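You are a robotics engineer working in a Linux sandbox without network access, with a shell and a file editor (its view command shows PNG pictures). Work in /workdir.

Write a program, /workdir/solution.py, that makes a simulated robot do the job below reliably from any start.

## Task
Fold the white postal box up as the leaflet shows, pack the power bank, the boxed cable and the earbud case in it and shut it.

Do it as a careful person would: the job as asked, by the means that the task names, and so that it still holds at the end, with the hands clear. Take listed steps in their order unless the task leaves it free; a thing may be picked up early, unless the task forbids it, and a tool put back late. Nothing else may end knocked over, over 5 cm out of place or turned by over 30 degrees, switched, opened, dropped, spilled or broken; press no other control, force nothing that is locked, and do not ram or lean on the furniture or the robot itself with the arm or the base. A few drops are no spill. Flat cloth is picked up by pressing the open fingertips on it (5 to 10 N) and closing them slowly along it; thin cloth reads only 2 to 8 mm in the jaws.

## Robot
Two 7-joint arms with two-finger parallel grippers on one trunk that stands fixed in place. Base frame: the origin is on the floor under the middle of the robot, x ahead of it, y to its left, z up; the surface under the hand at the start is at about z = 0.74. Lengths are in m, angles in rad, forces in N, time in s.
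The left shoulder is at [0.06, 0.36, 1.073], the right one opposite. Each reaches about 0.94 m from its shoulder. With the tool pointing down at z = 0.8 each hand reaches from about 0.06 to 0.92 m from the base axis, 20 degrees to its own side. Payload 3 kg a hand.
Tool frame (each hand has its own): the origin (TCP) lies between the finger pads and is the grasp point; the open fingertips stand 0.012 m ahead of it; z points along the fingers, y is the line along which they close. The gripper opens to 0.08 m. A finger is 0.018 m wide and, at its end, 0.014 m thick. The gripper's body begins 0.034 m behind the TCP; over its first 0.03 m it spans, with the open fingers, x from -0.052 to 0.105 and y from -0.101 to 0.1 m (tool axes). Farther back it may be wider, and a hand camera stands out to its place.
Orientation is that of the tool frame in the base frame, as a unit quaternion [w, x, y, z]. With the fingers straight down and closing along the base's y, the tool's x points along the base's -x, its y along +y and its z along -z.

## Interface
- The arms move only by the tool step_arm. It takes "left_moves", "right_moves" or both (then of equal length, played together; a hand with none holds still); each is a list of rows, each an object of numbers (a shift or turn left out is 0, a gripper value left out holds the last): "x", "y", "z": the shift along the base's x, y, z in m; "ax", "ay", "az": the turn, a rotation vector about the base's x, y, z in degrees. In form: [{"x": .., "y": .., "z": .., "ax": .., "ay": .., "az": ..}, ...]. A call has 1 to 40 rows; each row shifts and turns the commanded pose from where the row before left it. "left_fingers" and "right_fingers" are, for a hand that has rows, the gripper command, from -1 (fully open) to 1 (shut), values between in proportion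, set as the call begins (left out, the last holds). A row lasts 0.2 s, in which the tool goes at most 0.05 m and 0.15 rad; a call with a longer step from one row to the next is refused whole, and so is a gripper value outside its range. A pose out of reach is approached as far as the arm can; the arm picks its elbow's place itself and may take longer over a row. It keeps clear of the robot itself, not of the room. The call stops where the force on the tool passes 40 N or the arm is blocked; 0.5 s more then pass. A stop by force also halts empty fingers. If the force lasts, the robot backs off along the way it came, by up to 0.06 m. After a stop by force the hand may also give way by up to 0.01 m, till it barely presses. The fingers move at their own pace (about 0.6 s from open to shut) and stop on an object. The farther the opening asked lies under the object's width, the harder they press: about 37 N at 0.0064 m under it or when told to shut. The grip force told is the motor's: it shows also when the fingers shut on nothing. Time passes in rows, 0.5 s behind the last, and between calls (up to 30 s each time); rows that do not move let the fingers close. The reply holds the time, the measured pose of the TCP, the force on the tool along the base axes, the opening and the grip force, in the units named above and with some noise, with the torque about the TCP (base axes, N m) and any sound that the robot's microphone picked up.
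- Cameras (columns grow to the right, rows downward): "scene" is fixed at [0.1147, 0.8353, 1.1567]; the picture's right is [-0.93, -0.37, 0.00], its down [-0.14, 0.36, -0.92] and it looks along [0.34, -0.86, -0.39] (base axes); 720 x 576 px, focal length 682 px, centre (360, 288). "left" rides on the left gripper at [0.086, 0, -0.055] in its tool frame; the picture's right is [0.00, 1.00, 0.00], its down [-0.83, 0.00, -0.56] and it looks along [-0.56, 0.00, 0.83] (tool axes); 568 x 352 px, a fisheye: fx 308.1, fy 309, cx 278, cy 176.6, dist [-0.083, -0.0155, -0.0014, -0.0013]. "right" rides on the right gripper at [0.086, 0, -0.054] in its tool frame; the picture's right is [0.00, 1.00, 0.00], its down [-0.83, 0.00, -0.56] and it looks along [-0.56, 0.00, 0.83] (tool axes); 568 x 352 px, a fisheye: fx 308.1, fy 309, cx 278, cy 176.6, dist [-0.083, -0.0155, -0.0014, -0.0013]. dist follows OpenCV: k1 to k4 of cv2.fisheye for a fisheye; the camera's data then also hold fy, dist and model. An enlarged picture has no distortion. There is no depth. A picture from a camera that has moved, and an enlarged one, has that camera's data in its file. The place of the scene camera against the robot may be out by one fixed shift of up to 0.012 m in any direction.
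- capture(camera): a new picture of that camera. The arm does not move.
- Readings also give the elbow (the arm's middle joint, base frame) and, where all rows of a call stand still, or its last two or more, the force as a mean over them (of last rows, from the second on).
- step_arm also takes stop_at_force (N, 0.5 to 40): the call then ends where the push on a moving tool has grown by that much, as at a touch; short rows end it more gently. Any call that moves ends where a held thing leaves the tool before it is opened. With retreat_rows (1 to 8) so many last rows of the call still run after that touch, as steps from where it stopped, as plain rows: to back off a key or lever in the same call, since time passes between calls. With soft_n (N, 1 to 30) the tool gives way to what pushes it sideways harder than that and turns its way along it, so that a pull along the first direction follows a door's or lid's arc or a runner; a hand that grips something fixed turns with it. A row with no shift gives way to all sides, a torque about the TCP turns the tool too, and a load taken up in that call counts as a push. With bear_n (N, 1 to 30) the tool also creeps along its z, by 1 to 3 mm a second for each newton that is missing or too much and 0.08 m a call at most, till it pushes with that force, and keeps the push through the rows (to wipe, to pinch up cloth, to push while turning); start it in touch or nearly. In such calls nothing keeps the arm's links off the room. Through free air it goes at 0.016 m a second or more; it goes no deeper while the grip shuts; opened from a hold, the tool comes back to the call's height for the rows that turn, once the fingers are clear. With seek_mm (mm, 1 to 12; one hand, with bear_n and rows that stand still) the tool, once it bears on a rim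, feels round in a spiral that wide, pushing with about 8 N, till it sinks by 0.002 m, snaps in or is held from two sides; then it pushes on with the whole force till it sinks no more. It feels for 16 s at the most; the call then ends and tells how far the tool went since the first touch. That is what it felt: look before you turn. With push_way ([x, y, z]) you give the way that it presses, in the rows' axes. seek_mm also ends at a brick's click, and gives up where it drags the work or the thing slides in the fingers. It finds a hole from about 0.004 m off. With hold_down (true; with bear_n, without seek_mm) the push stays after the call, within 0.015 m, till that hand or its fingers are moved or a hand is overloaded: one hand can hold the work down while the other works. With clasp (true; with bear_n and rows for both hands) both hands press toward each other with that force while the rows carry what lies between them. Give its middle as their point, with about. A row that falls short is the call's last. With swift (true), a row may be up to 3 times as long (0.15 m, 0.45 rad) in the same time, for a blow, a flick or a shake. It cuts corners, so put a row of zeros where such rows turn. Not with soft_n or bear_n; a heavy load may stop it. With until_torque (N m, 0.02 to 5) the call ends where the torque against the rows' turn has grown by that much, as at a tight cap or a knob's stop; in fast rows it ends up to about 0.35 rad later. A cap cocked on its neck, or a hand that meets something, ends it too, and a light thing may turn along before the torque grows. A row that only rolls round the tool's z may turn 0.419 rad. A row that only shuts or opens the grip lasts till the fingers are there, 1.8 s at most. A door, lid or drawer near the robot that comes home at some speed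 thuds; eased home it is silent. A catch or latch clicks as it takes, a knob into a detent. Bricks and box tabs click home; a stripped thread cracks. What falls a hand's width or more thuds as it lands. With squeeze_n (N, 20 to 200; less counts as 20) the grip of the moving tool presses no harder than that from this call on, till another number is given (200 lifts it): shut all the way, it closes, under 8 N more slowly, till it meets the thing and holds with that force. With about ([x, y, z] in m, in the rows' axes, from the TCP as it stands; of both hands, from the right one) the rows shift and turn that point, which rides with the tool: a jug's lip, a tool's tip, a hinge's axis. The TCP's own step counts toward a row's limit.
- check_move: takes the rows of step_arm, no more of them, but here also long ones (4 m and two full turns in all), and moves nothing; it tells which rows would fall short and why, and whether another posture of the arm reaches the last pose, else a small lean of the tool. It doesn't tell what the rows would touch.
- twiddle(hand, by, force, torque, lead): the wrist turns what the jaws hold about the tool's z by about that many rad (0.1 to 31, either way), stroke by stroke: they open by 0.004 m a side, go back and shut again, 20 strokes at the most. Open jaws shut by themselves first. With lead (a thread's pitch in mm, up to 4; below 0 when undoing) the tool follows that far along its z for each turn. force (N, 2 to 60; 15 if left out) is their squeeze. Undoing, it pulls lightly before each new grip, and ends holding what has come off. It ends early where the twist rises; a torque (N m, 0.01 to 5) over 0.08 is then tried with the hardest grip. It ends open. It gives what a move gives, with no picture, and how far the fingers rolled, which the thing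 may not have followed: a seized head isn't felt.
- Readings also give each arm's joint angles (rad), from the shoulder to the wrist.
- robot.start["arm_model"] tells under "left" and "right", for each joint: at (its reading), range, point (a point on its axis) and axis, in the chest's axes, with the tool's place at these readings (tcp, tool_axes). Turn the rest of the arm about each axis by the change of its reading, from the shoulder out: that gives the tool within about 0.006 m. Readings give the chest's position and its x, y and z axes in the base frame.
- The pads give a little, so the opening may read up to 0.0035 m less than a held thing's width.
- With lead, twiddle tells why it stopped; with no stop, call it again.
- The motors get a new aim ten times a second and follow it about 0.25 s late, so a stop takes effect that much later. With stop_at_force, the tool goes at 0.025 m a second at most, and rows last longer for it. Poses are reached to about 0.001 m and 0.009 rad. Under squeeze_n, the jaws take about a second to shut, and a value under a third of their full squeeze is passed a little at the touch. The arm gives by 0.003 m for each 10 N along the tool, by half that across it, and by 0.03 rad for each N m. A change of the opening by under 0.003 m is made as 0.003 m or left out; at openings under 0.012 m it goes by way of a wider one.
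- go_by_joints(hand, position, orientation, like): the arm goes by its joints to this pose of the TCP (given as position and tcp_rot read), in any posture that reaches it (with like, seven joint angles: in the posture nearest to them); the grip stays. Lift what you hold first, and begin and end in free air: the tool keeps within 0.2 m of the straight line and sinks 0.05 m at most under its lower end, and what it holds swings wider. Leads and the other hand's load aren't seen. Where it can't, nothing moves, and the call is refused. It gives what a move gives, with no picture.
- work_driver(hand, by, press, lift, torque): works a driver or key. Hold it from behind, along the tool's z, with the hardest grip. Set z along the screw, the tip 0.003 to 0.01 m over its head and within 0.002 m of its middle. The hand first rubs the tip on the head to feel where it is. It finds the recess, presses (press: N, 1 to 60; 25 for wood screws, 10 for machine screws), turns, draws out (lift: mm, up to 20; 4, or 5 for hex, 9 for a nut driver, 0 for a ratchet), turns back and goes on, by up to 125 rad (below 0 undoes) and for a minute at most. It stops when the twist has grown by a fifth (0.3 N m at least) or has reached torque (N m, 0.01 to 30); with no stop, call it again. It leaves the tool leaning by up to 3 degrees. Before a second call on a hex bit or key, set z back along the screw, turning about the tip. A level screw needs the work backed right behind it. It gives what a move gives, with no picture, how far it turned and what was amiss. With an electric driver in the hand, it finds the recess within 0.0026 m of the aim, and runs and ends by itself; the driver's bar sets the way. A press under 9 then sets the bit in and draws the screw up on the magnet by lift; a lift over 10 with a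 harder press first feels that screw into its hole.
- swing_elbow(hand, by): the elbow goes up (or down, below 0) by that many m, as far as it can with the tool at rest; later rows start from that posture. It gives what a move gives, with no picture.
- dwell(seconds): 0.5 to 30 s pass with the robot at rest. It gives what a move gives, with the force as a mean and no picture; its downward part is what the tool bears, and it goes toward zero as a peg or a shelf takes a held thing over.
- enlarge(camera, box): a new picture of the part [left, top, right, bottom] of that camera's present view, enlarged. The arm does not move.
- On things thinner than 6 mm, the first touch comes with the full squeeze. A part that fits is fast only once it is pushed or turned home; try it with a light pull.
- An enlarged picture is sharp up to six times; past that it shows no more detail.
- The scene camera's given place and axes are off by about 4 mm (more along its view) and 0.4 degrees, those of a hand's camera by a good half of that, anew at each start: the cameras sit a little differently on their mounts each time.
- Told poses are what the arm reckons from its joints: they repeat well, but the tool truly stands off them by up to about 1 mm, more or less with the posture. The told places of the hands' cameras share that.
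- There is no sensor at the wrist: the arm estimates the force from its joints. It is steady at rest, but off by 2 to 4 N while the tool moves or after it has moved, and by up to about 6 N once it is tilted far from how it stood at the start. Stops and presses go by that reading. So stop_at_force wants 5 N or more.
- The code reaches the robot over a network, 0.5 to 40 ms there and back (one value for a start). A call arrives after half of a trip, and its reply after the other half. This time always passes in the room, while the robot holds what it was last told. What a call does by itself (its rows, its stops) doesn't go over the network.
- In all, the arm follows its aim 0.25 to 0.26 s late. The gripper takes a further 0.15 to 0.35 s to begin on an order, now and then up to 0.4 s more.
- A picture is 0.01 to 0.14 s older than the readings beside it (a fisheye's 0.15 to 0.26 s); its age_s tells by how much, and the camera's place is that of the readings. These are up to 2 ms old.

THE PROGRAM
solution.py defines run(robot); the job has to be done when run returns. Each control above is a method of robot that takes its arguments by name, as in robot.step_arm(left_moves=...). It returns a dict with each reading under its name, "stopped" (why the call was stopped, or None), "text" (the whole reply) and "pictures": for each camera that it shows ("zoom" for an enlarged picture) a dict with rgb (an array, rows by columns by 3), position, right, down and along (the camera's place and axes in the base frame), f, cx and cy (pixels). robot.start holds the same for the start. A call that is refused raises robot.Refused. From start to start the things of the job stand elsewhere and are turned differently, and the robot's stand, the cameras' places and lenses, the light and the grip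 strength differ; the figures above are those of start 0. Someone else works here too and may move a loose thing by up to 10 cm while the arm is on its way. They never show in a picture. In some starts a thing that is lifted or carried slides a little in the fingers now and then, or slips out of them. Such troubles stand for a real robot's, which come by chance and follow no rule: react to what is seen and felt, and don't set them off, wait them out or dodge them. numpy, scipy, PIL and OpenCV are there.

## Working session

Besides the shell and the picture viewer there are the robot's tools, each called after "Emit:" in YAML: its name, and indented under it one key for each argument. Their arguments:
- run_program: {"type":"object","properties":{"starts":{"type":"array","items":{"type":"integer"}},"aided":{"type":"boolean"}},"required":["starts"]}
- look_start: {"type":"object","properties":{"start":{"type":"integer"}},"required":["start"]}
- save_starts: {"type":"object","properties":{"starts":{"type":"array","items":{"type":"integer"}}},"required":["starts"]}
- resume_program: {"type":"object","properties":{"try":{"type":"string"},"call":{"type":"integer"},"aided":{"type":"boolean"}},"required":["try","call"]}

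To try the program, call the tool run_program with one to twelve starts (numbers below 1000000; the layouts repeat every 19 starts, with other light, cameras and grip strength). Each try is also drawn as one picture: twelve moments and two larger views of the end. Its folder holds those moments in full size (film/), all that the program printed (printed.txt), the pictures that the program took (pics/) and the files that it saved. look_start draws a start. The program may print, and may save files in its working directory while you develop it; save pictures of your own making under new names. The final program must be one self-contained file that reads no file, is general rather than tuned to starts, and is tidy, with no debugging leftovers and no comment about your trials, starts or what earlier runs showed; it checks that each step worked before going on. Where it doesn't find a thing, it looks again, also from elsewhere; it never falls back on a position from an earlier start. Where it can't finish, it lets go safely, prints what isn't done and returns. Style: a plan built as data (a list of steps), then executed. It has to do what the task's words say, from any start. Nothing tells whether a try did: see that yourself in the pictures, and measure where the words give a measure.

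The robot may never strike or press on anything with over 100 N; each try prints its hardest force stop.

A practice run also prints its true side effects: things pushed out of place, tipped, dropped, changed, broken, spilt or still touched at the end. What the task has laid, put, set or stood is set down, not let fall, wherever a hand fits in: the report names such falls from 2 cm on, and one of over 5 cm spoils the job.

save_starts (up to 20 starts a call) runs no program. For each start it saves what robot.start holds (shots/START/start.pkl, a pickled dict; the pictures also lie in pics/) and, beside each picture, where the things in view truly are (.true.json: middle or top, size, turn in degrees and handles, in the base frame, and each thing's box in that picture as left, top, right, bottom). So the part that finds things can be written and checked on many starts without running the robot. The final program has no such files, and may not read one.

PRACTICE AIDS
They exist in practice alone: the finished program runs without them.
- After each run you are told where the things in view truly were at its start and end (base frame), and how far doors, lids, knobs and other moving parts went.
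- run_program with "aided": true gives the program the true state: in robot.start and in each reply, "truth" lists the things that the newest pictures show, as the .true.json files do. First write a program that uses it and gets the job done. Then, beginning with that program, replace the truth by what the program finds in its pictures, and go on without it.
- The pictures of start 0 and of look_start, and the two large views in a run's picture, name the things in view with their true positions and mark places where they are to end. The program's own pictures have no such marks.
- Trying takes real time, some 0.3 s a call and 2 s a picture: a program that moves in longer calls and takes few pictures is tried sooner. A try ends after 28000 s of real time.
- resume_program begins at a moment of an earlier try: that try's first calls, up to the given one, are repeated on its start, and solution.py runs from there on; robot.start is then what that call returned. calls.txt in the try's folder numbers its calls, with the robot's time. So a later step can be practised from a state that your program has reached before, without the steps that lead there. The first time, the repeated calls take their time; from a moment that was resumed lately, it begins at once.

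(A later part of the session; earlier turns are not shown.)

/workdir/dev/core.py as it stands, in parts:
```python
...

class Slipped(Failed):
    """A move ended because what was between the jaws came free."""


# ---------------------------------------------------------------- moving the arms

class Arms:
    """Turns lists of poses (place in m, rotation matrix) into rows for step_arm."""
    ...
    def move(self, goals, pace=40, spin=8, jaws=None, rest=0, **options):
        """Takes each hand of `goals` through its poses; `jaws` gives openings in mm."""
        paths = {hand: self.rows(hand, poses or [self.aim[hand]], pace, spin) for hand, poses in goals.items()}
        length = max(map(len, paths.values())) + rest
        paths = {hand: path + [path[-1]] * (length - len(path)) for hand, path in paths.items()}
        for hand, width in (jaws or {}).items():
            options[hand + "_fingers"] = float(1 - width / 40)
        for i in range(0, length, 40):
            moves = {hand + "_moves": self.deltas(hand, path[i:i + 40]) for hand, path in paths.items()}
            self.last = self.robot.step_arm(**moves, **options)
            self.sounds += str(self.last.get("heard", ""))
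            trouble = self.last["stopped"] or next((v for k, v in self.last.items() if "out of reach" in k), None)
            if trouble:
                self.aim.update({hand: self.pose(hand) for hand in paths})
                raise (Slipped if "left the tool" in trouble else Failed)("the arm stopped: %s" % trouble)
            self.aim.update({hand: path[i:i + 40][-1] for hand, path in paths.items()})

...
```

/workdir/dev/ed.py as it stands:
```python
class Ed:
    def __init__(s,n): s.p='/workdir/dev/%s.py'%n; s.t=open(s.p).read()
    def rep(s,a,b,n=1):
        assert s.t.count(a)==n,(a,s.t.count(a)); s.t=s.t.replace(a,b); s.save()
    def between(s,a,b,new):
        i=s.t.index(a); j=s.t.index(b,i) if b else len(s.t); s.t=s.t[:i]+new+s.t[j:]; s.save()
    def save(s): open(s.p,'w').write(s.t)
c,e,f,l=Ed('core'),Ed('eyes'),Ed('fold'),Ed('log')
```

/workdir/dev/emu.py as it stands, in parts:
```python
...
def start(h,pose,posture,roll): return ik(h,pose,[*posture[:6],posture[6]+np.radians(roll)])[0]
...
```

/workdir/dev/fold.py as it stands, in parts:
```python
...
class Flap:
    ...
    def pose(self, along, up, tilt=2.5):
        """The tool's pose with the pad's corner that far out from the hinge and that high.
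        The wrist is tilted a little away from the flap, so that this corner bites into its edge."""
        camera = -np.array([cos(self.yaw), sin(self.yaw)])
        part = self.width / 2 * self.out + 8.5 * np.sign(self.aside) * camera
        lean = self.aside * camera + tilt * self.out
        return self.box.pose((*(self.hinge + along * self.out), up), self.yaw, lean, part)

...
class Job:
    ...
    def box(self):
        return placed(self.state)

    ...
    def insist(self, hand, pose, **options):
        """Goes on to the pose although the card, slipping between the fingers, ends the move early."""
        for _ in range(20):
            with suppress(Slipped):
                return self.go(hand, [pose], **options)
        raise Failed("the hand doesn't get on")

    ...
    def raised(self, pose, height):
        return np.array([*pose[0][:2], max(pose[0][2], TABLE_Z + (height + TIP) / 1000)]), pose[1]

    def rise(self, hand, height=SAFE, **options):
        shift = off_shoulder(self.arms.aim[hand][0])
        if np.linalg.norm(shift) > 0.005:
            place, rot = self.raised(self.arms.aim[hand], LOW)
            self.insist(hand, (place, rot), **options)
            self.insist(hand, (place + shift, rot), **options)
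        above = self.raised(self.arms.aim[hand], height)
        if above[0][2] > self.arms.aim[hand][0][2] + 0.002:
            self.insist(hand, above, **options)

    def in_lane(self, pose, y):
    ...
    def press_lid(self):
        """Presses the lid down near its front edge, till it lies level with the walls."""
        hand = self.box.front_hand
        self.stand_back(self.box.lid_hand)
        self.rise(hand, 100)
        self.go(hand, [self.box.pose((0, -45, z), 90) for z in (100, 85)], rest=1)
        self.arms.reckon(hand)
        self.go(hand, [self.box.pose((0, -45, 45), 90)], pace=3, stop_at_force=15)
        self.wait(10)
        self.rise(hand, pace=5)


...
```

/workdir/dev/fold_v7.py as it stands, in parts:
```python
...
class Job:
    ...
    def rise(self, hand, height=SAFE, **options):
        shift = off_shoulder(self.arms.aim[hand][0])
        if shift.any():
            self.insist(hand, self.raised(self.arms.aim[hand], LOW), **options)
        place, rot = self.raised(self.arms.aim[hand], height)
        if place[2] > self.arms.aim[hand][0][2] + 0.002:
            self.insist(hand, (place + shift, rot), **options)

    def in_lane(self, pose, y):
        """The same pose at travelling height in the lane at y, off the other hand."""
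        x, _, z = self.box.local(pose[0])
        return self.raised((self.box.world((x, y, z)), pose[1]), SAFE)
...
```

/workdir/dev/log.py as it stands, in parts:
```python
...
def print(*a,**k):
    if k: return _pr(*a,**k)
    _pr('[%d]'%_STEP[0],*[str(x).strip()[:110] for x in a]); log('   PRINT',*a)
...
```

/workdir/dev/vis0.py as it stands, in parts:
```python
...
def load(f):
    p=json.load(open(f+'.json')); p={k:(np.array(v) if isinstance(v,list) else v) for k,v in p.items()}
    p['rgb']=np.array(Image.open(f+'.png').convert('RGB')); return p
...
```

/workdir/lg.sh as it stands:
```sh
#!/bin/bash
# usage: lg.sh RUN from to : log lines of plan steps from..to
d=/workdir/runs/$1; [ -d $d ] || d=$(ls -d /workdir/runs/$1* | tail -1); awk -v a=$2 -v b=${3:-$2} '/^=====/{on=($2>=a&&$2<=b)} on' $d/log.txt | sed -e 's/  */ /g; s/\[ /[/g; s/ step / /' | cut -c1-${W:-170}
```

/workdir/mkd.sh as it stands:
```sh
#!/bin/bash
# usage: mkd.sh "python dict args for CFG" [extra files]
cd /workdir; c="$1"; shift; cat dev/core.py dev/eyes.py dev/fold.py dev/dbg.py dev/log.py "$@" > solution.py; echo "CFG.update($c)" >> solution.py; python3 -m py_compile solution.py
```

Emit:
run_program:
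  starts: [17,31,38,9]
  aided: true

```text
start 17: the program ran to its end; ended at 1078 s after 624 calls; force stops 0; side effects: none; picture: runs/143_start17/film.png
truly, at the start (base frame, m): white postal box middle [0.624, 0.084, 0.741], turned 177.0 degrees; power bank middle [0.559, 0.386, 0.75], turned 111.0 degrees; white postal box inside top [0.624, 0.082, 0.743], turned 177.0 degrees; boxed cable middle [0.49, -0.417, 0.75], turned -48.0 degrees; earbud case middle [0.524, -0.281, 0.75], turned 26.0 degrees; white postal box inner wall middle [0.631, 0.234, 0.741], turned to 0.0 degrees (shut 90.0, open 0.0); white postal box wall top middle [0.63, 0.209, 0.741], turned to -0.0 degrees (shut 90.0, open 0.0); white postal box front wall middle [0.628, 0.183, 0.741], turned to -0.0 degrees (shut 90.0, open 0.0); white postal box right front ear middle [0.505, 0.191, 0.741], turned to -0.0 degrees (shut 90.0, open 0.0); white postal box right side middle [0.5, 0.09, 0.741], turned to 0.0 degrees (shut 90.0, open 0.0); white postal box left front ear middle [0.752, 0.18, 0.741], turned to -0.0 degrees (shut 90.0, open 0.0); white postal box lid flap middle [0.61, -0.199, 0.741], turned to 0.0 degrees (shut 90.0, open 0.0); white postal box right lid wing middle [0.501, -0.107, 0.741], turned to 0.0 degrees (shut 90.0, open 0.0); white postal box left side middle [0.748, 0.078, 0.741], turned to 0.0 degrees (shut 90.0, open 0.0); white postal box lid middle [0.615, -0.109, 0.741], turned to 0.0 degrees (shut 90.0, open 0.0); white postal box back wall middle [0.619, -0.015, 0.741], turned to -0.0 degrees (shut 90.0, open 0.0)
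truly, at the end (base frame, m): white postal box middle [0.555, 0.061, 0.741], turned 179.0 degrees; white postal box wall top middle [0.555, 0.135, 0.787], turned to 80.5 degrees (shut 90.0, open 0.0); white postal box front wall middle [0.556, 0.138, 0.764], turned to 89.4 degrees (shut 90.0, open 0.0); white postal box inner wall middle [0.555, 0.131, 0.766], turned to 98.5 degrees (shut 90.0, open 0.0); white postal box lid middle [0.555, 0.054, 0.784], turned to 94.6 degrees (shut 90.0, open 0.0); white postal box left side middle [0.656, 0.06, 0.764], turned to 91.4 degrees (shut 90.0, open 0.0); white postal box right side middle [0.454, 0.062, 0.764], turned to 91.1 degrees (shut 90.0, open 0.0); white postal box back wall middle [0.554, -0.017, 0.764], turned to 87.3 degrees (shut 90.0, open 0.0); box leaflet middle [0.949, 0.055, 0.873], turned -95.0 degrees
truly, parts that move: white postal box inner wall turns from 90 (shut) to 0 (open) degrees: 0 at the start, 0 to 109 on the way, 98.5 at the end; white postal box wall top turns from 90 (shut) to 0 (open) degrees: -0 at the start, -0 to 98.2 on the way, 80.5 at the end; white postal box front wall turns from 90 (shut) to 0 (open) degrees: -0 at the start, -0 to 91.6 on the way, 89.4 at the end; white postal box right front ear turns from 90 (shut) to 0 (open) degrees: -0 at the start, -66.6 to 152.8 on the way, 89.6 at the end; white postal box right side turns from 90 (shut) to 0 (open) degrees: 0 at the start, 0 to 156.9 on the way, 91.1 at the end; white postal box left front ear turns from 90 (shut) to 0 (open) degrees: -0 at the start, -54.8 to 155.3 on the way, 89.6 at the end; white postal box lid flap turns from 90 (shut) to 0 (open) degrees: 0 at the start, 0 to 132.3 on the way, 85 at the end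; white postal box right lid wing turns from 90 (shut) to 0 (open) degrees: 0 at the start, 0 to 155.4 on the way, 92.5 at the end
[13] heard click, click
fside=31/27 nside=9/9 fside=27/27 nside=35/33 fside=92/91 nside=94/94 ffear=88/? nfear=91/? iwall=15/8 fwall=39/38 iwall=8/9 fbear=94/89 nbear=92/? fwing=27/26 fwing=94/96 nwing=25/26 nwing=92/93 lflap=10/12 lflap=32/33 lflap=65/66 bwall=88/87 lid=92/95
[32] END call 624 t=1078

start 31: the program ran to its end; ended at 114 s after 84 calls; force stops 0; side effects: none; picture: runs/143_start31/film.png
truly, at the start (base frame, m): white postal box middle [0.404, -0.066, 0.741], turned 4.0 degrees; power bank middle [0.445, 0.389, 0.75], turned 9.0 degrees; white postal box inside top [0.403, -0.065, 0.743], turned 4.0 degrees; boxed cable middle [0.44, -0.433, 0.75], turned -31.0 degrees; earbud case middle [0.521, -0.348, 0.75], turned -4.0 degrees; white postal box inner wall middle [0.415, -0.217, 0.741], turned to 0.0 degrees (shut 90.0, open 0.0); white postal box wall top middle [0.413, -0.191, 0.741], turned to -0.0 degrees (shut 90.0, open 0.0); white postal box front wall middle [0.411, -0.165, 0.741], turned to -0.0 degrees (shut 90.0, open 0.0); white postal box right lid wing middle [0.503, 0.138, 0.741], turned to 0.0 degrees (shut 90.0, open 0.0); white postal box left front ear middle [0.287, -0.177, 0.741], turned to -0.0 degrees (shut 90.0, open 0.0); box leaflet middle [0.698, -0.054, 0.873], turned -79.0 degrees; white postal box right front ear middle [0.535, -0.159, 0.741], turned to -0.0 degrees (shut 90.0, open 0.0); white postal box right back ear middle [0.52, 0.041, 0.741], turned to 0.0 degrees (shut 90.0, open 0.0); white postal box lid middle [0.389, 0.126, 0.741], turned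 to 0.0 degrees (shut 90.0, open 0.0); white postal box lid flap middle [0.383, 0.216, 0.741], turned to 0.0 degrees (shut 90.0, open 0.0); white postal box right side middle [0.527, -0.057, 0.741], turned to 0.0 degrees (shut 90.0, open 0.0)
truly, at the end (base frame, m): white postal box middle [0.383, 0.038, 0.742], turned 2.0 degrees; power bank middle [0.444, 0.495, 0.75], turned 0.0 degrees; white postal box inside top [0.383, 0.04, 0.743], turned 2.0 degrees; boxed cable middle [0.44, -0.433, 0.75], turned -31.0 degrees; earbud case middle [0.521, -0.348, 0.75], turned -4.0 degrees; white postal box lid middle [0.376, 0.231, 0.742], turned to 0.0 degrees (shut 90.0, open 0.0); white postal box lid flap middle [0.372, 0.321, 0.742], turned to 0.0 degrees (shut 90.0, open 0.0); white postal box left lid wing middle [0.262, 0.23, 0.742], turned to 0.0 degrees (shut 90.0, open 0.0); white postal box back wall middle [0.379, 0.137, 0.742], turned to -0.0 degrees (shut 90.0, open 0.0); white postal box right lid wing middle [0.49, 0.239, 0.742], turned to 0.0 degrees (shut 90.0, open 0.0); white postal box inner wall middle [0.389, -0.112, 0.742], turned to -0.0 degrees (shut 90.0, open 0.0); white postal box wall top middle [0.388, -0.087, 0.742], turned to -0.0 degrees (shut 90.0, open 0.0); white postal box left back ear middle [0.256, 0.132, 0.742], turned to 0.0 degrees (shut 90.0, open 0.0); white postal box right back ear middle [0.503, 0.142, 0.742], turned to 0.0 degrees (shut 90.0, open 0.0); white postal box front wall middle [0.387, -0.061, 0.742], turned to 0.0 degrees (shut 90.0, open 0.0); white postal box left front ear middle [0.263, -0.069, 0.742], turned to 0.0 degrees (shut 90.0, open 0.0)
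truly, parts that move: white postal box inner wall turns from 90 (shut) to 0 (open) degrees: 0 at the start, 0 to 0 on the way, -0 at the end; white postal box wall top turns from 90 (shut) to 0 (open) degrees: -0 at the start, -0 to -0 on the way, -0 at the end; white postal box front wall turns from 90 (shut) to 0 (open) degrees: -0 at the start, -0 to -0 on the way, 0 at the end; white postal box right lid wing turns from 90 (shut) to 0 (open) degrees: 0 at the start, 0 to 0 on the way, 0 at the end; white postal box left front ear turns from 90 (shut) to 0 (open) degrees: -0 at the start, -0 to -0 on the way, 0 at the end; white postal box right front ear turns from 90 (shut) to 0 (open) degrees: -0 at the start, -0 to -0 on the way, 0 at the end; white postal box right back ear turns from 90 (shut) to 0 (open) degrees: 0 at the start, 0 to 0 on the way, 0 at the end; white postal box lid turns from 90 (shut) to 0 (open) degrees: 0 at the start, 0 to 0 on the way, 0 at the end
[2] the hand doesn't come clear of the box
[2] the hand doesn't come clear of the box
[2] the hand doesn't come clear of the box
[2] the hand doesn't come clear of the box
[2] the hand doesn't come clear of the box
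[2] the hand doesn't come clear of the box

[2] NOT DONE

start 38: the program ran to its end; ended at 1064 s after 609 calls; force stops 0; side effects: none; picture: runs/143_start38/film.png
truly, at the start (base frame, m): white postal box middle [0.406, -0.054, 0.741], turned -5.0 degrees; power bank middle [0.386, 0.402, 0.75], turned 32.0 degrees; white postal box inside top [0.406, -0.052, 0.743], turned -5.0 degrees; boxed cable middle [0.396, -0.313, 0.75], turned -123.0 degrees; earbud case middle [0.538, -0.275, 0.75], turned 25.0 degrees; white postal box right lid wing middle [0.536, 0.133, 0.741], turned to 0.0 degrees (shut 90.0, open 0.0); white postal box right front ear middle [0.522, -0.165, 0.741], turned to -0.0 degrees (shut 90.0, open 0.0); white postal box lid middle [0.422, 0.139, 0.741], turned to 0.0 degrees (shut 90.0, open 0.0); box leaflet middle [0.745, 0.115, 0.873], turned -83.0 degrees; white postal box lid flap middle [0.429, 0.228, 0.741], turned to 0.0 degrees (shut 90.0, open 0.0); white postal box right back ear middle [0.538, 0.035, 0.741], turned to 0.0 degrees (shut 90.0, open 0.0); white postal box back wall middle [0.414, 0.045, 0.741], turned to -0.0 degrees (shut 90.0, open 0.0); white postal box left lid wing middle [0.309, 0.151, 0.741], turned to 0.0 degrees (shut 90.0, open 0.0); white postal box inner wall middle [0.394, -0.204, 0.741], turned to 0.0 degrees (shut 90.0, open 0.0); white postal box right side middle [0.53, -0.064, 0.741], turned to 0.0 degrees (shut 90.0, open 0.0); white postal box wall top middle [0.396, -0.178, 0.741], turned to -0.0 degrees (shut 90.0, open 0.0)
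truly, at the end (base frame, m): white postal box middle [0.422, -0.005, 0.741], turned -3.0 degrees; power bank middle [0.373, -0.001, 0.753], turned 86.0 degrees; white postal box inside top [0.422, -0.003, 0.743], turned -3.0 degrees; boxed cable middle [0.472, -0.002, 0.753], turned -93.0 degrees; earbud case middle [0.419, -0.026, 0.753], turned 86.0 degrees; white postal box wall top middle [0.418, -0.078, 0.787], turned to 80.1 degrees (shut 90.0, open 0.0); white postal box front wall middle [0.418, -0.082, 0.764], turned to 89.4 degrees (shut 90.0, open 0.0); white postal box inner wall middle [0.418, -0.075, 0.766], turned to 98.8 degrees (shut 90.0, open 0.0); white postal box lid flap middle [0.418, -0.07, 0.764], turned to 85.4 degrees (shut 90.0, open 0.0); white postal box lid middle [0.422, 0.002, 0.785], turned to 94.2 degrees (shut 90.0, open 0.0); white postal box right lid wing middle [0.518, -0.006, 0.767], turned to 93.6 degrees (shut 90.0, open 0.0); white postal box right side middle [0.523, -0.011, 0.764], turned to 91.0 degrees (shut 90.0, open 0.0); white postal box left lid wing middle [0.326, 0.005, 0.767], turned to 92.3 degrees (shut 90.0, open 0.0); white postal box left side middle [0.321, 0.001, 0.764], turned to 90.8 degrees (shut 90.0, open 0.0); white postal box right back ear middle [0.502, 0.064, 0.763], turned to 89.4 degrees (shut 90.0, open 0.0); white postal box back wall middle [0.426, 0.073, 0.764], turned to 87.3 degrees (shut 90.0, open 0.0)
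truly, parts that move: white postal box right lid wing turns from 90 (shut) to 0 (open) degrees: 0 at the start, 0 to 157.7 on the way, 93.6 at the end; white postal box right front ear turns from 90 (shut) to 0 (open) degrees: -0 at the start, -56.7 to 152.5 on the way, 89.6 at the end; white postal box lid turns from 90 (shut) to 0 (open) degrees: 0 at the start, 0 to 94.2 on the way, 94.2 at the end; white postal box lid flap turns from 90 (shut) to 0 (open) degrees: 0 at the start, 0 to 133.5 on the way, 85.4 at the end; white postal box right back ear turns from 90 (shut) to 0 (open) degrees: 0 at the start, -56.7 to 156.2 on the way, 89.4 at the end; white postal box back wall turns from 90 (shut) to 0 (open) degrees: -0 at the start, -0.1 to 90.6 on the way, 87.3 at the end; white postal box left lid wing turns from 90 (shut) to 0 (open) degrees: 0 at the start, 0 to 155.4 on the way, 92.3 at the end; white postal box inner wall turns from 90 (shut) to 0 (open) degrees: 0 at the start, -0.1 to 109.4 on the way, 98.8 at the end
[11] look 294 [-2.  -4.1  0. ] iwall=20/15 fbear=-38/-31 nside=93/88 nbear=-38/-32
[12] look 303 [-1.8 -3.8 -0.3] fwall=36/34 iwall=14/16 fbear=-38/-31 nside=93/88 nbear=-38/-32
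[13] heard click, click
[29] look 493 [-1.8 -2.  -0.9] 
fside=41/26 nside=7/9 fside=23/26 nside=44/33 fside=92/92 nside=93/92 ffear=90/? nfear=92/? iwall=11/7 fbear=94/92 nbear=86/? fwing=24/25 fwing=92/94 nwing=16/16 nwing=92/93 lflap=24/24 lflap=67/67 bwall=91/87 lid=104/94
[32] END call 609 t=1064

start 9: the program ran to its end; ended at 1247 s after 676 calls; force stops 0; side effects: none; picture: runs/143_start9/film.png
truly, at the start (base frame, m): white postal box middle [0.372, 0.027, 0.741], turned -6.0 degrees; power bank middle [0.45, 0.487, 0.75], turned 154.0 degrees; white postal box inside top [0.372, 0.029, 0.743], turned -6.0 degrees; boxed cable middle [0.369, -0.252, 0.75], turned 57.0 degrees; earbud case middle [0.249, -0.221, 0.75], turned -21.0 degrees; box leaflet middle [0.663, 0.137, 0.873], turned -91.0 degrees; white postal box right lid wing middle [0.507, 0.21, 0.741], turned to 0.0 degrees (shut 90.0, open 0.0); white postal box right back ear middle [0.506, 0.112, 0.741], turned to 0.0 degrees (shut 90.0, open 0.0); white postal box lid flap middle [0.404, 0.308, 0.741], turned to 0.0 degrees (shut 90.0, open 0.0); white postal box lid middle [0.394, 0.219, 0.741], turned to 0.0 degrees (shut 90.0, open 0.0); white postal box back wall middle [0.383, 0.126, 0.741], turned to -0.0 degrees (shut 90.0, open 0.0); white postal box right front ear middle [0.484, -0.088, 0.741], turned to -0.0 degrees (shut 90.0, open 0.0); white postal box right side middle [0.495, 0.013, 0.741], turned to 0.0 degrees (shut 90.0, open 0.0); white postal box left lid wing middle [0.28, 0.235, 0.741], turned to 0.0 degrees (shut 90.0, open 0.0); white postal box inner wall middle [0.355, -0.122, 0.741], turned to 0.0 degrees (shut 90.0, open 0.0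); white postal box wall top middle [0.358, -0.097, 0.741], turned to -0.0 degrees (shut 90.0, open 0.0)
truly, at the end (base frame, m): white postal box middle [0.366, -0.205, 0.741], turned -2.0 degrees; power bank middle [0.317, -0.204, 0.753], turned 89.0 degrees; white postal box inside top [0.366, -0.203, 0.743], turned -2.0 degrees; boxed cable middle [0.415, -0.2, 0.753], turned 89.0 degrees; earbud case middle [0.366, -0.229, 0.753], turned -91.0 degrees; white postal box wall top middle [0.364, -0.279, 0.787], turned to 80.7 degrees (shut 90.0, open 0.0); white postal box front wall middle [0.364, -0.282, 0.764], turned to 89.4 degrees (shut 90.0, open 0.0); white postal box inner wall middle [0.364, -0.275, 0.766], turned to 98.3 degrees (shut 90.0, open 0.0); white postal box lid flap middle [0.364, -0.27, 0.763], turned to 85.0 degrees (shut 90.0, open 0.0); white postal box right side middle [0.467, -0.208, 0.764], turned to 90.4 degrees (shut 90.0, open 0.0); white postal box right lid wing middle [0.462, -0.203, 0.767], turned to 93.9 degrees (shut 90.0, open 0.0); white postal box lid middle [0.366, -0.198, 0.784], turned to 94.6 degrees (shut 90.0, open 0.0); box leaflet middle [0.663, 0.137, 0.873], turned -91.0 degrees; white postal box right back ear middle [0.444, -0.134, 0.764], turned to 89.4 degrees (shut 90.0, open 0.0); white postal box back wall middle [0.368, -0.127, 0.764], turned to 87.3 degrees (shut 90.0, open 0.0); white postal box left lid wing middle [0.27, -0.198, 0.767], turned to 92.9 degrees (shut 90.0, open 0.0)
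truly, parts that move: white postal box right lid wing turns from 90 (shut) to 0 (open) degrees: 0 at the start, 0 to 158.2 on the way, 93.9 at the end; white postal box right back ear turns from 90 (shut) to 0 (open) degrees: 0 at the start, -59.8 to 152.1 on the way, 89.4 at the end; white postal box lid flap turns from 90 (shut) to 0 (open) degrees: 0 at the start, 0 to 131 on the way, 85 at the end; white postal box lid turns from 90 (shut) to 0 (open) degrees: 0 at the start, -0.3 to 94.6 on the way, 94.6 at the end; white postal box back wall turns from 90 (shut) to 0 (open) degrees: -0 at the start, -0.5 to 90.6 on the way, 87.3 at the end; white postal box right front ear turns from 90 (shut) to 0 (open) degrees: -0 at the start, -59.8 to 153.4 on the way, 89.6 at the end; white postal box right side turns from 90 (shut) to 0 (open) degrees: 0 at the start, 0 to 154.8 on the way, 90.4 at the end; white postal box left lid wing turns from 90 (shut) to 0 (open) degrees: 0 at the start, 0 to 156.4 on the way, 92.9 at the end
[5] the arm stopped: row 13 (row 13: the arm would meet the other arm; short by 0.005 m and 0.0 rad)
[13] heard click, click
[17] the arm stopped: row 12 (row 12: the arm would meet the other arm; short by 0.007 m and 0.035 rad)
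fside=22/25 nside=8/9 fside=23/25 nside=38/32 fside=42/44 fside=93/93 nside=92/92 ffear=90/90 nfear=90/? iwall=15/10 fwall=39/38 iwall=9/10 fbear=86/89 nbear=39/36 nbear=90/92 fwing=26/26 fwing=92/94 nwing=18/17 nwing=92/93 lflap=21/23 lflap=65/66 bwall=87/87 lid=108/95
[32] END call 676 t=1247
```

```bash
cd /workdir && W=210 ./lg.sh 143_start31 2 | head -50; tail -30 runs/143_start31/calls.txt | cut -c1-220
```

```text
===== 2 lay the blank square call 32
33 t57 *L [90.4 441. 170.5] F[-1 -1 0] o80 e34 j0.6 e66 j1.4
34 t61 go_b *L [90.2 440.2 170.1] F[-1 -1 -1] o80 e67 j1.5 e66 j1.4
35 t63 *W [54.6 -22.8 169.9] F[1 -2 -1] o80 e67 j1.5 e51 j1.2
36 t65 go_b *W [55.1 -23.5 169.6] F[1 -1 -1] o80 e67 j1.5 e43 j0.8
37 t67 *W [-0.4 -135.2 170.5] F[2 -1 -1] o80 e67 j1.5 e53 j0.9
 LOOK (38, 'right') [-0.6 0.9 0.1] | x 0.4029 y -0.0658 yaw 4.32
 AGREE [344.2 67785. 212. ]
40 t69 *L [-0.4 205.3 79.4] F[0 -1 -1] o60 e61 j1.2 e53 j0.9
41 t70 *L [-0.9 205.2 13.5] F[0 -1 0] o60 e61 j1.2 e53 j0.9
42 t71 *L [-0.4 205.3 4.1] F[-1 2 11] o60 e60 j1.1 e53 j0.9
43 t73 L [-0.4 205.3 4.1] F[-1 0 10] o60 *W [-0.8 -50.3 81. ] F[1 -2 -1] o60 e60 j1.1 e40 j0.7
44 t74 L [-0.4 205.3 4.1] F[-2 1 11] o60 *W [-0.5 -49.8 14.6] F[1 -1 0] o60 e60 j1.1 e39 j0.7
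45 t75 L [-0.4 205.3 4.1] F[-1 1 10] o60 *W [-0.1 -49.4 4.4] F[-1 -3 11] o60 e60 j1.1 e39 j0.7
46 t82 *L [-9.5 320.9 4.2] F[0 -6 12] o60 *W [-27.3 69. 4.5] F[3 -8 9] o60 e65 j0.9 e32 j0.8
47 t83 *L [-1.4 206. 59.1] F[0 -1 -1] o60 d[-1.4 1. -1. ] *W [0.5 -48.9 60.7] F[1 -1 -1] o60 e65 j1.0 e33 j0.8
48 t84 *L [-1.4 206.2 64.4] F[0 -1 0] o60 d[-0. 0.2 -15.7] e65 j1.0 e33 j0.8
49 t85 *W [0.5 -48.3 80.8] F[1 -1 -1] o60 d[0.5 1.7 0.7] e65 j1.0 e34 j0.9
50 t86 *L [-1.4 206. 65.5] F[0 0 0] o60 d[0. -0.2 -14.6] e65 j1.0 e34 j0.9
 PRINT the hand doesn't come clear of the box
51 t87 *W [0.5 -48.2 80.6] F[1 -1 -1] o67 e65 j1.0 e34 j0.9
52 t87 *W [0.9 -88.6 81.2] F[2 -1 -2] o67 e65 j1.0 e36 j0.8
53 t88 *L [-0.5 205.8 65.4] F[-1 -2 -1] o67 e65 j1.0 e36 j0.8
54 t89 *L [-0.5 205.8 65.4] F[-1 -2 -1] o67 d[-0.2 -0.4 -14.7] e65 j1.0 e36 j0.8
55 t90 *L [-0.5 205.8 65.4] F[-1 -2 -1] o67 d[0. 0. -14.7] e65 j1.0 e36 j0.8
56 t91 *L [-0.5 205.8 65.4] F[-1 -2 -1] o67 d[0. 0. -14.7] e65 j1.0 e36 j0.8
 PRINT the hand doesn't come clear of the box
57 t92 *W [0.7 -88.7 81.2] F[2 0 -1] o74 e65 j1.0 e36 j0.8
58 t93 *W [1.1 -127.7 80.6] F[1 0 -1] o74 e65 j1.0 e38 j0.8
59 t94 *L [-1.1 205.9 65.7] F[-1 -1 -2] o74 e65 j1.0 e38 j0.8
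60 t95 *L [-1.1 205.9 65.7] F[0 -1 -2] o74 d[0. 0. -14.4] e65 j1.0 e38 j0.8
61 t96 *L [-1.1 205.9 65.7] F[0 -1 -2] o74 d[0. 0. -14.4] e65 j1.0 e38 j0.8
62 t96 *L [-1.1 205.9 65.7] F[-1 -1 -2] o74 d[0. 0. -14.4] e65 j1.0 e38 j0.8
 PRINT the hand doesn't come clear of the box
63 t98 *W [0.4 -128.8 80.6] F[1 1 0] o80 e65 j1.0 e38 j0.8
64 t99 *W [0.4 -167.8 80.8] F[1 1 -1] o80 e65 j1.0 e40 j0.7
65 t100 *L [-1.1 206.3 65.6] F[0 -2 0] o80 e65 j1.0 e40 j0.7
66 t100 *L [-1.1 206.3 65.7] F[0 -2 0] o80 d[0. -0.3 -14.4] e65 j1.0 e40 j0.7
67 t101 *L [-1.1 206.3 65.6] F[0 -2 0] o80 d[0. 0. -14.5] e65 j1.0 e40 j0.7
68 t102 *L [-1.1 206.3 65.7] F[0 -2 0] o80 d[0. 0. -14.4] e65 j1.0 e40 j0.7
 PRINT the hand doesn't come clear of the box
69 t103 *W [0.3 -168.2 80.7] F[2 0 -1] o80 e65 j1.0 e40 j0.7
70 t103 *W [-0.2 -208. 81. ] F[2 1 0] o80 e65 j1.0 e41 j0.6
71 t104 *L [-0.8 205.8 65.1] F[0 -1 0] o80 e65 j1.0 e41 j0.6
72 t105 *L [-0.8 205.8 65.1] F[0 -1 0] o80 d[0.1 0. -15. ] e65 j1.0 e41 j0.6
73 t106 *L [-0.8 205.8 65.1] F[0 -1 0] o80 d[0. 0. -15.] e65 j1.0 e41 j0.6
74 t106 *L [-0.8 205.8 65.1] F[0 -1 0] o80 d[0. 0. -15.] e65 j1.0 e41 j0.6
 PRINT the hand doesn't come clear of the box
75 t107 *W [-0.1 -208.3 80.9] F[2 0 0] o80 e65 j1.0 e41 j0.6
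76 t108 *W [0.2 -248.4 81.2] F[2 1 -1] o80 e65 j1.0 e42 j0.6
55 89.9 s step_arm
56 90.6 s step_arm
57 91.7 s step_arm
58 93.2 s step_arm
59 94.1 s step_arm
60 94.8 s step_arm
61 95.5 s step_arm
62 96.2 s step_arm
63 98.0 s step_arm
64 98.8 s step_arm
65 99.8 s step_arm
66 100.5 s step_arm
67 101.2 s step_arm
68 102.0 s step_arm
69 102.7 s step_arm
70 103.4 s step_arm
71 104.1 s step_arm
72 104.8 s step_arm
73 105.5 s step_arm
74 106.2 s step_arm
75 106.9 s step_arm
76 107.8 s step_arm
77 108.5 s step_arm
78 109.2 s step_arm
79 109.9 s step_arm
80 110.6 s step_arm
81 111.3 s step_arm
82 112.2 s step_arm
83 112.9 s step_arm
84 113.6 s step_arm
```

View /workdir/runs/143_start31/film.png

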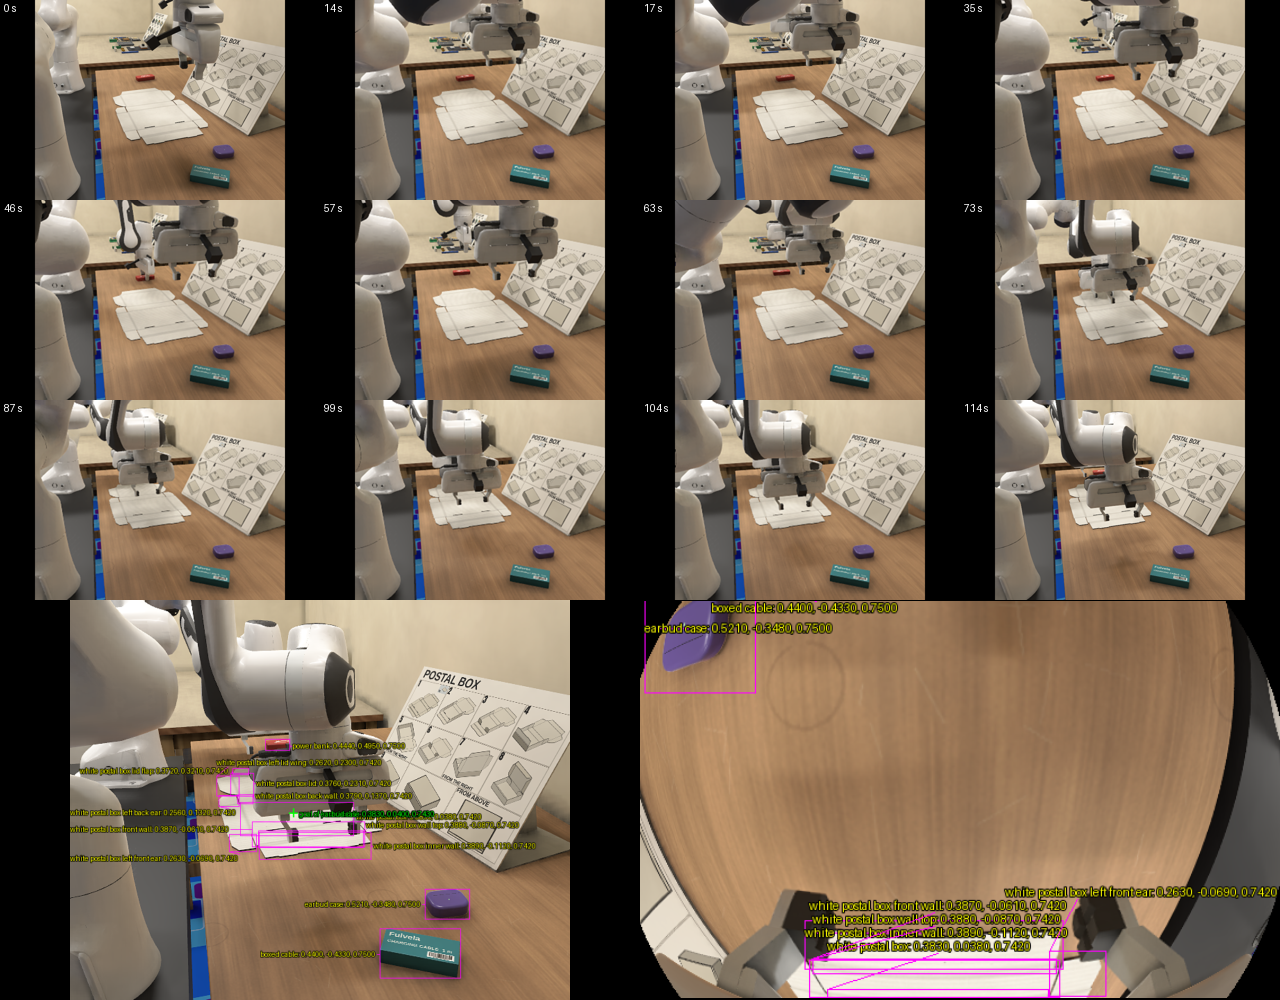

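```bash
cd /workdir && cat > solution.py <<'E'
def run(robot):
    s=robot.start
    print(s['left_position'],s['left_tcp_rot'],s['left_joint angles'],s['left_elbow'])
    up={'z':0.015}
    def ck(tag,rows):
        r=robot.check_move(left_moves=rows); print(tag,r['text'][:330].replace('\n',' '))
    ck('up',[up]*2)
    ck('out up',[{'x':0.03}]+[up]*3)
    ck('up slant',[{'x':0.01,'z':0.015}]*4)
    ck('-y up',[{'y':-0.03}]+[up]*3)
    ck('+y up',[{'y':0.03}]+[up]*3)
    ck('unlean',[{'ax':8}]+[up]*3)
    r=robot.step_arm(left_moves=[up]); print({k:v for k,v in r.items() if 'reach' in k},r['left_joint angles'])
    r=robot.swing_elbow(hand='left',by=0.05); print(r['text'][:200],r['left_joint angles'])
    r=robot.step_arm(left_moves=[up]*3); print({k:v for k,v in r.items() if 'reach' in k},r['left_joint angles'],r['left_position'])
E
python3 - <<'E'
import pickle,glob
s=pickle.load(open(glob.glob('/workdir/shots/*/start.pkl')[0],'rb'))
for j in s['arm_model']['left']['joints'] if isinstance(s['arm_model']['left'],dict) and 'joints' in s['arm_model']['left'] else [s['arm_model']['left']]: print(j if not isinstance(j,dict) else {k:j[k] for k in j if k in('range',)})
E
```

```text
{'range': [[-2.86234, 2.86234], [-1.72788, 1.72788], [-2.86234, 2.86234], [0.10472, 3.03687], [-2.86234, 2.86234], [-0.57596, 3.12414], [-3.64774, 2.07694]]}
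```

Emit:
resume_program:
  try: "143_start31"
  call: 49
  aided: true

```text
start 31: the program ran to its end; ended at 87 s after 9 calls; force stops 0; side effects: none; picture: runs/144_start31/film.png
truly, at the start (base frame, m): white postal box middle [0.404, -0.066, 0.741], turned 4.0 degrees; power bank middle [0.445, 0.389, 0.75], turned 9.0 degrees; white postal box inside top [0.403, -0.065, 0.743], turned 4.0 degrees; boxed cable middle [0.44, -0.433, 0.75], turned -31.0 degrees; earbud case middle [0.521, -0.348, 0.75], turned -4.0 degrees; white postal box inner wall middle [0.415, -0.217, 0.741], turned to 0.0 degrees (shut 90.0, open 0.0); white postal box wall top middle [0.413, -0.191, 0.741], turned to -0.0 degrees (shut 90.0, open 0.0); white postal box front wall middle [0.411, -0.165, 0.741], turned to -0.0 degrees (shut 90.0, open 0.0); white postal box right lid wing middle [0.503, 0.138, 0.741], turned to 0.0 degrees (shut 90.0, open 0.0); white postal box left front ear middle [0.287, -0.177, 0.741], turned to -0.0 degrees (shut 90.0, open 0.0); box leaflet middle [0.698, -0.054, 0.873], turned -79.0 degrees; white postal box right front ear middle [0.535, -0.159, 0.741], turned to -0.0 degrees (shut 90.0, open 0.0); white postal box right back ear middle [0.52, 0.041, 0.741], turned to 0.0 degrees (shut 90.0, open 0.0); white postal box lid middle [0.389, 0.126, 0.741], turned to 0.0 degrees (shut 90.0, open 0.0); white postal box lid flap middle [0.383, 0.216, 0.741], turned to 0.0 degrees (shut 90.0, open 0.0); white postal box right side middle [0.527, -0.057, 0.741], turned to 0.0 degrees (shut 90.0, open 0.0)
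truly, at the end (base frame, m): white postal box middle [0.383, 0.038, 0.742], turned 2.0 degrees; power bank middle [0.444, 0.495, 0.75], turned 0.0 degrees; white postal box inside top [0.383, 0.04, 0.743], turned 2.0 degrees; boxed cable middle [0.44, -0.433, 0.75], turned -31.0 degrees; earbud case middle [0.521, -0.348, 0.75], turned -4.0 degrees; white postal box lid middle [0.376, 0.231, 0.742], turned to 0.0 degrees (shut 90.0, open 0.0); white postal box lid flap middle [0.372, 0.321, 0.742], turned to 0.0 degrees (shut 90.0, open 0.0); white postal box front wall middle [0.387, -0.061, 0.742], turned to 0.0 degrees (shut 90.0, open 0.0); white postal box wall top middle [0.388, -0.087, 0.742], turned to -0.0 degrees (shut 90.0, open 0.0); white postal box left lid wing middle [0.262, 0.23, 0.742], turned to 0.0 degrees (shut 90.0, open 0.0); white postal box back wall middle [0.379, 0.137, 0.742], turned to -0.0 degrees (shut 90.0, open 0.0); white postal box right lid wing middle [0.49, 0.239, 0.742], turned to 0.0 degrees (shut 90.0, open 0.0); white postal box left side middle [0.259, 0.033, 0.742], turned to 0.0 degrees (shut 90.0, open 0.0); white postal box inner wall middle [0.389, -0.112, 0.742], turned to -0.0 degrees (shut 90.0, open 0.0); white postal box left front ear middle [0.263, -0.069, 0.742], turned to 0.0 degrees (shut 90.0, open 0.0); white postal box right side middle [0.507, 0.043, 0.742], turned to 0.0 degrees (shut 90.0, open 0.0)
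truly, parts that move: white postal box inner wall turns from 90 (shut) to 0 (open) degrees: 0 at the start, 0 to 0 on the way, -0 at the end; white postal box wall top turns from 90 (shut) to 0 (open) degrees: -0 at the start, -0 to -0 on the way, -0 at the end; white postal box front wall turns from 90 (shut) to 0 (open) degrees: -0 at the start, -0 to -0 on the way, 0 at the end; white postal box right lid wing turns from 90 (shut) to 0 (open) degrees: 0 at the start, 0 to 0 on the way, 0 at the end; white postal box left front ear turns from 90 (shut) to 0 (open) degrees: -0 at the start, -0 to -0 on the way, 0 at the end; white postal box right front ear turns from 90 (shut) to 0 (open) degrees: -0 at the start, -0 to -0 on the way, -0 at the end; white postal box right back ear turns from 90 (shut) to 0 (open) degrees: 0 at the start, 0 to 0 on the way, 0 at the end; white postal box lid turns from 90 (shut) to 0 (open) degrees: 0 at the start, 0 to 0 on the way, 0 at the end
[0.3686, 0.2578, 0.8163] [0.049, 0.704, 0.706, -0.049] [-1.585, 1.152, 1.361, 2.822, -1.573, 0.979, -0.389] [0.137, 0.657, 1.186]
up left hand would fall short: row 1, 2 (row 1: the arm would meet the robot's body; short by 0.014 m and 0.0 rad; another posture of the arm reaches the last pose)
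out up every row is in reach
up slant every row is in reach
-y up left hand would fall short: row 3, 4 (row 3: the arm would meet the robot's body; short by 0.005 m and 0.0 rad; another posture of the arm reaches the last pose)
+y up left hand would fall short: row 1, 2, 3, 4 (row 1: the arm would meet the robot's body; short by 0.029 m and 0.0 rad; another posture of the arm reaches the last pose)
unlean left hand would fall short: row 3, 4 (row 3: the arm would meet the robot's body; short by 0.015 m and 0.0 rad; another posture of the arm reaches the last pose)
{'left hand out of reach, approached as far as the arm can': "row 1 (row 1: the arm would meet the robot's body; short by 0.014 m and 0.0 rad)"} [-1.587, 1.15, 1.365, 2.824, -1.569, 0.981, -0.389]
clock: 86.4
left_position: [0.3689, 0.2579, 0.8172]
left_tcp_rot: [0.049, 0.704, 0.706, -0.049]
left_force: [-0.4, -0.3, -0.2]
left_wrist_torque: [0.19, -0.06, -0.09]
left_opening: 0.0597
left_grasp_f [-1.587, 1.15, 1.365, 2.824, -1.569, 0.981, -0.389]
{'left hand out of reach, approached as far as the arm can': "row 1 (row 1: the arm would meet the robot's body; short by 0.015 m and 0.0 rad)"} [-1.587, 1.15, 1.365, 2.824, -1.569, 0.981, -0.389] [0.3689, 0.2579, 0.8172]
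```

```bash
cd /workdir && python3 - <<'E'
exec(open('/workdir/dev/ed.py').read())
c.rep('''class Slipped(Failed):
    """A move ended because what was between the jaws came free."""
''','''class Slipped(Failed):
    """A move ended because what was between the jaws came free."""


class Cramped(Failed):
    """A move ended because the arm would meet the robot's body."""
''')
c.rep('''                raise (Slipped if "left the tool" in trouble else Failed)("the arm stopped: %s" % trouble)
''','''                kind = Slipped if "left the tool" in trouble else Cramped if "robot's body" in trouble else Failed
                raise kind("the arm stopped: %s" % trouble)
''')
f.rep('''        above = self.raised(self.arms.aim[hand], height)
        if above[0][2] > self.arms.aim[hand][0][2] + 0.002:
            self.insist(hand, above, **options)
''','''        place, rot = self.raised(self.arms.aim[hand], height)
        if place[2] > self.arms.aim[hand][0][2] + 0.002:
            try:
                self.insist(hand, (place, rot), **options)
            except Cramped:
                self.insist(hand, (place + [0.05, 0, 0], rot), **options)
''')
f.rep("self.box.pose((0, -45, 45), 90)], pace=3","self.box.pose((0, -45, 47), 90)], pace=3")
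E
./mkd.sh "last=99"
```

```text
(no output)
```

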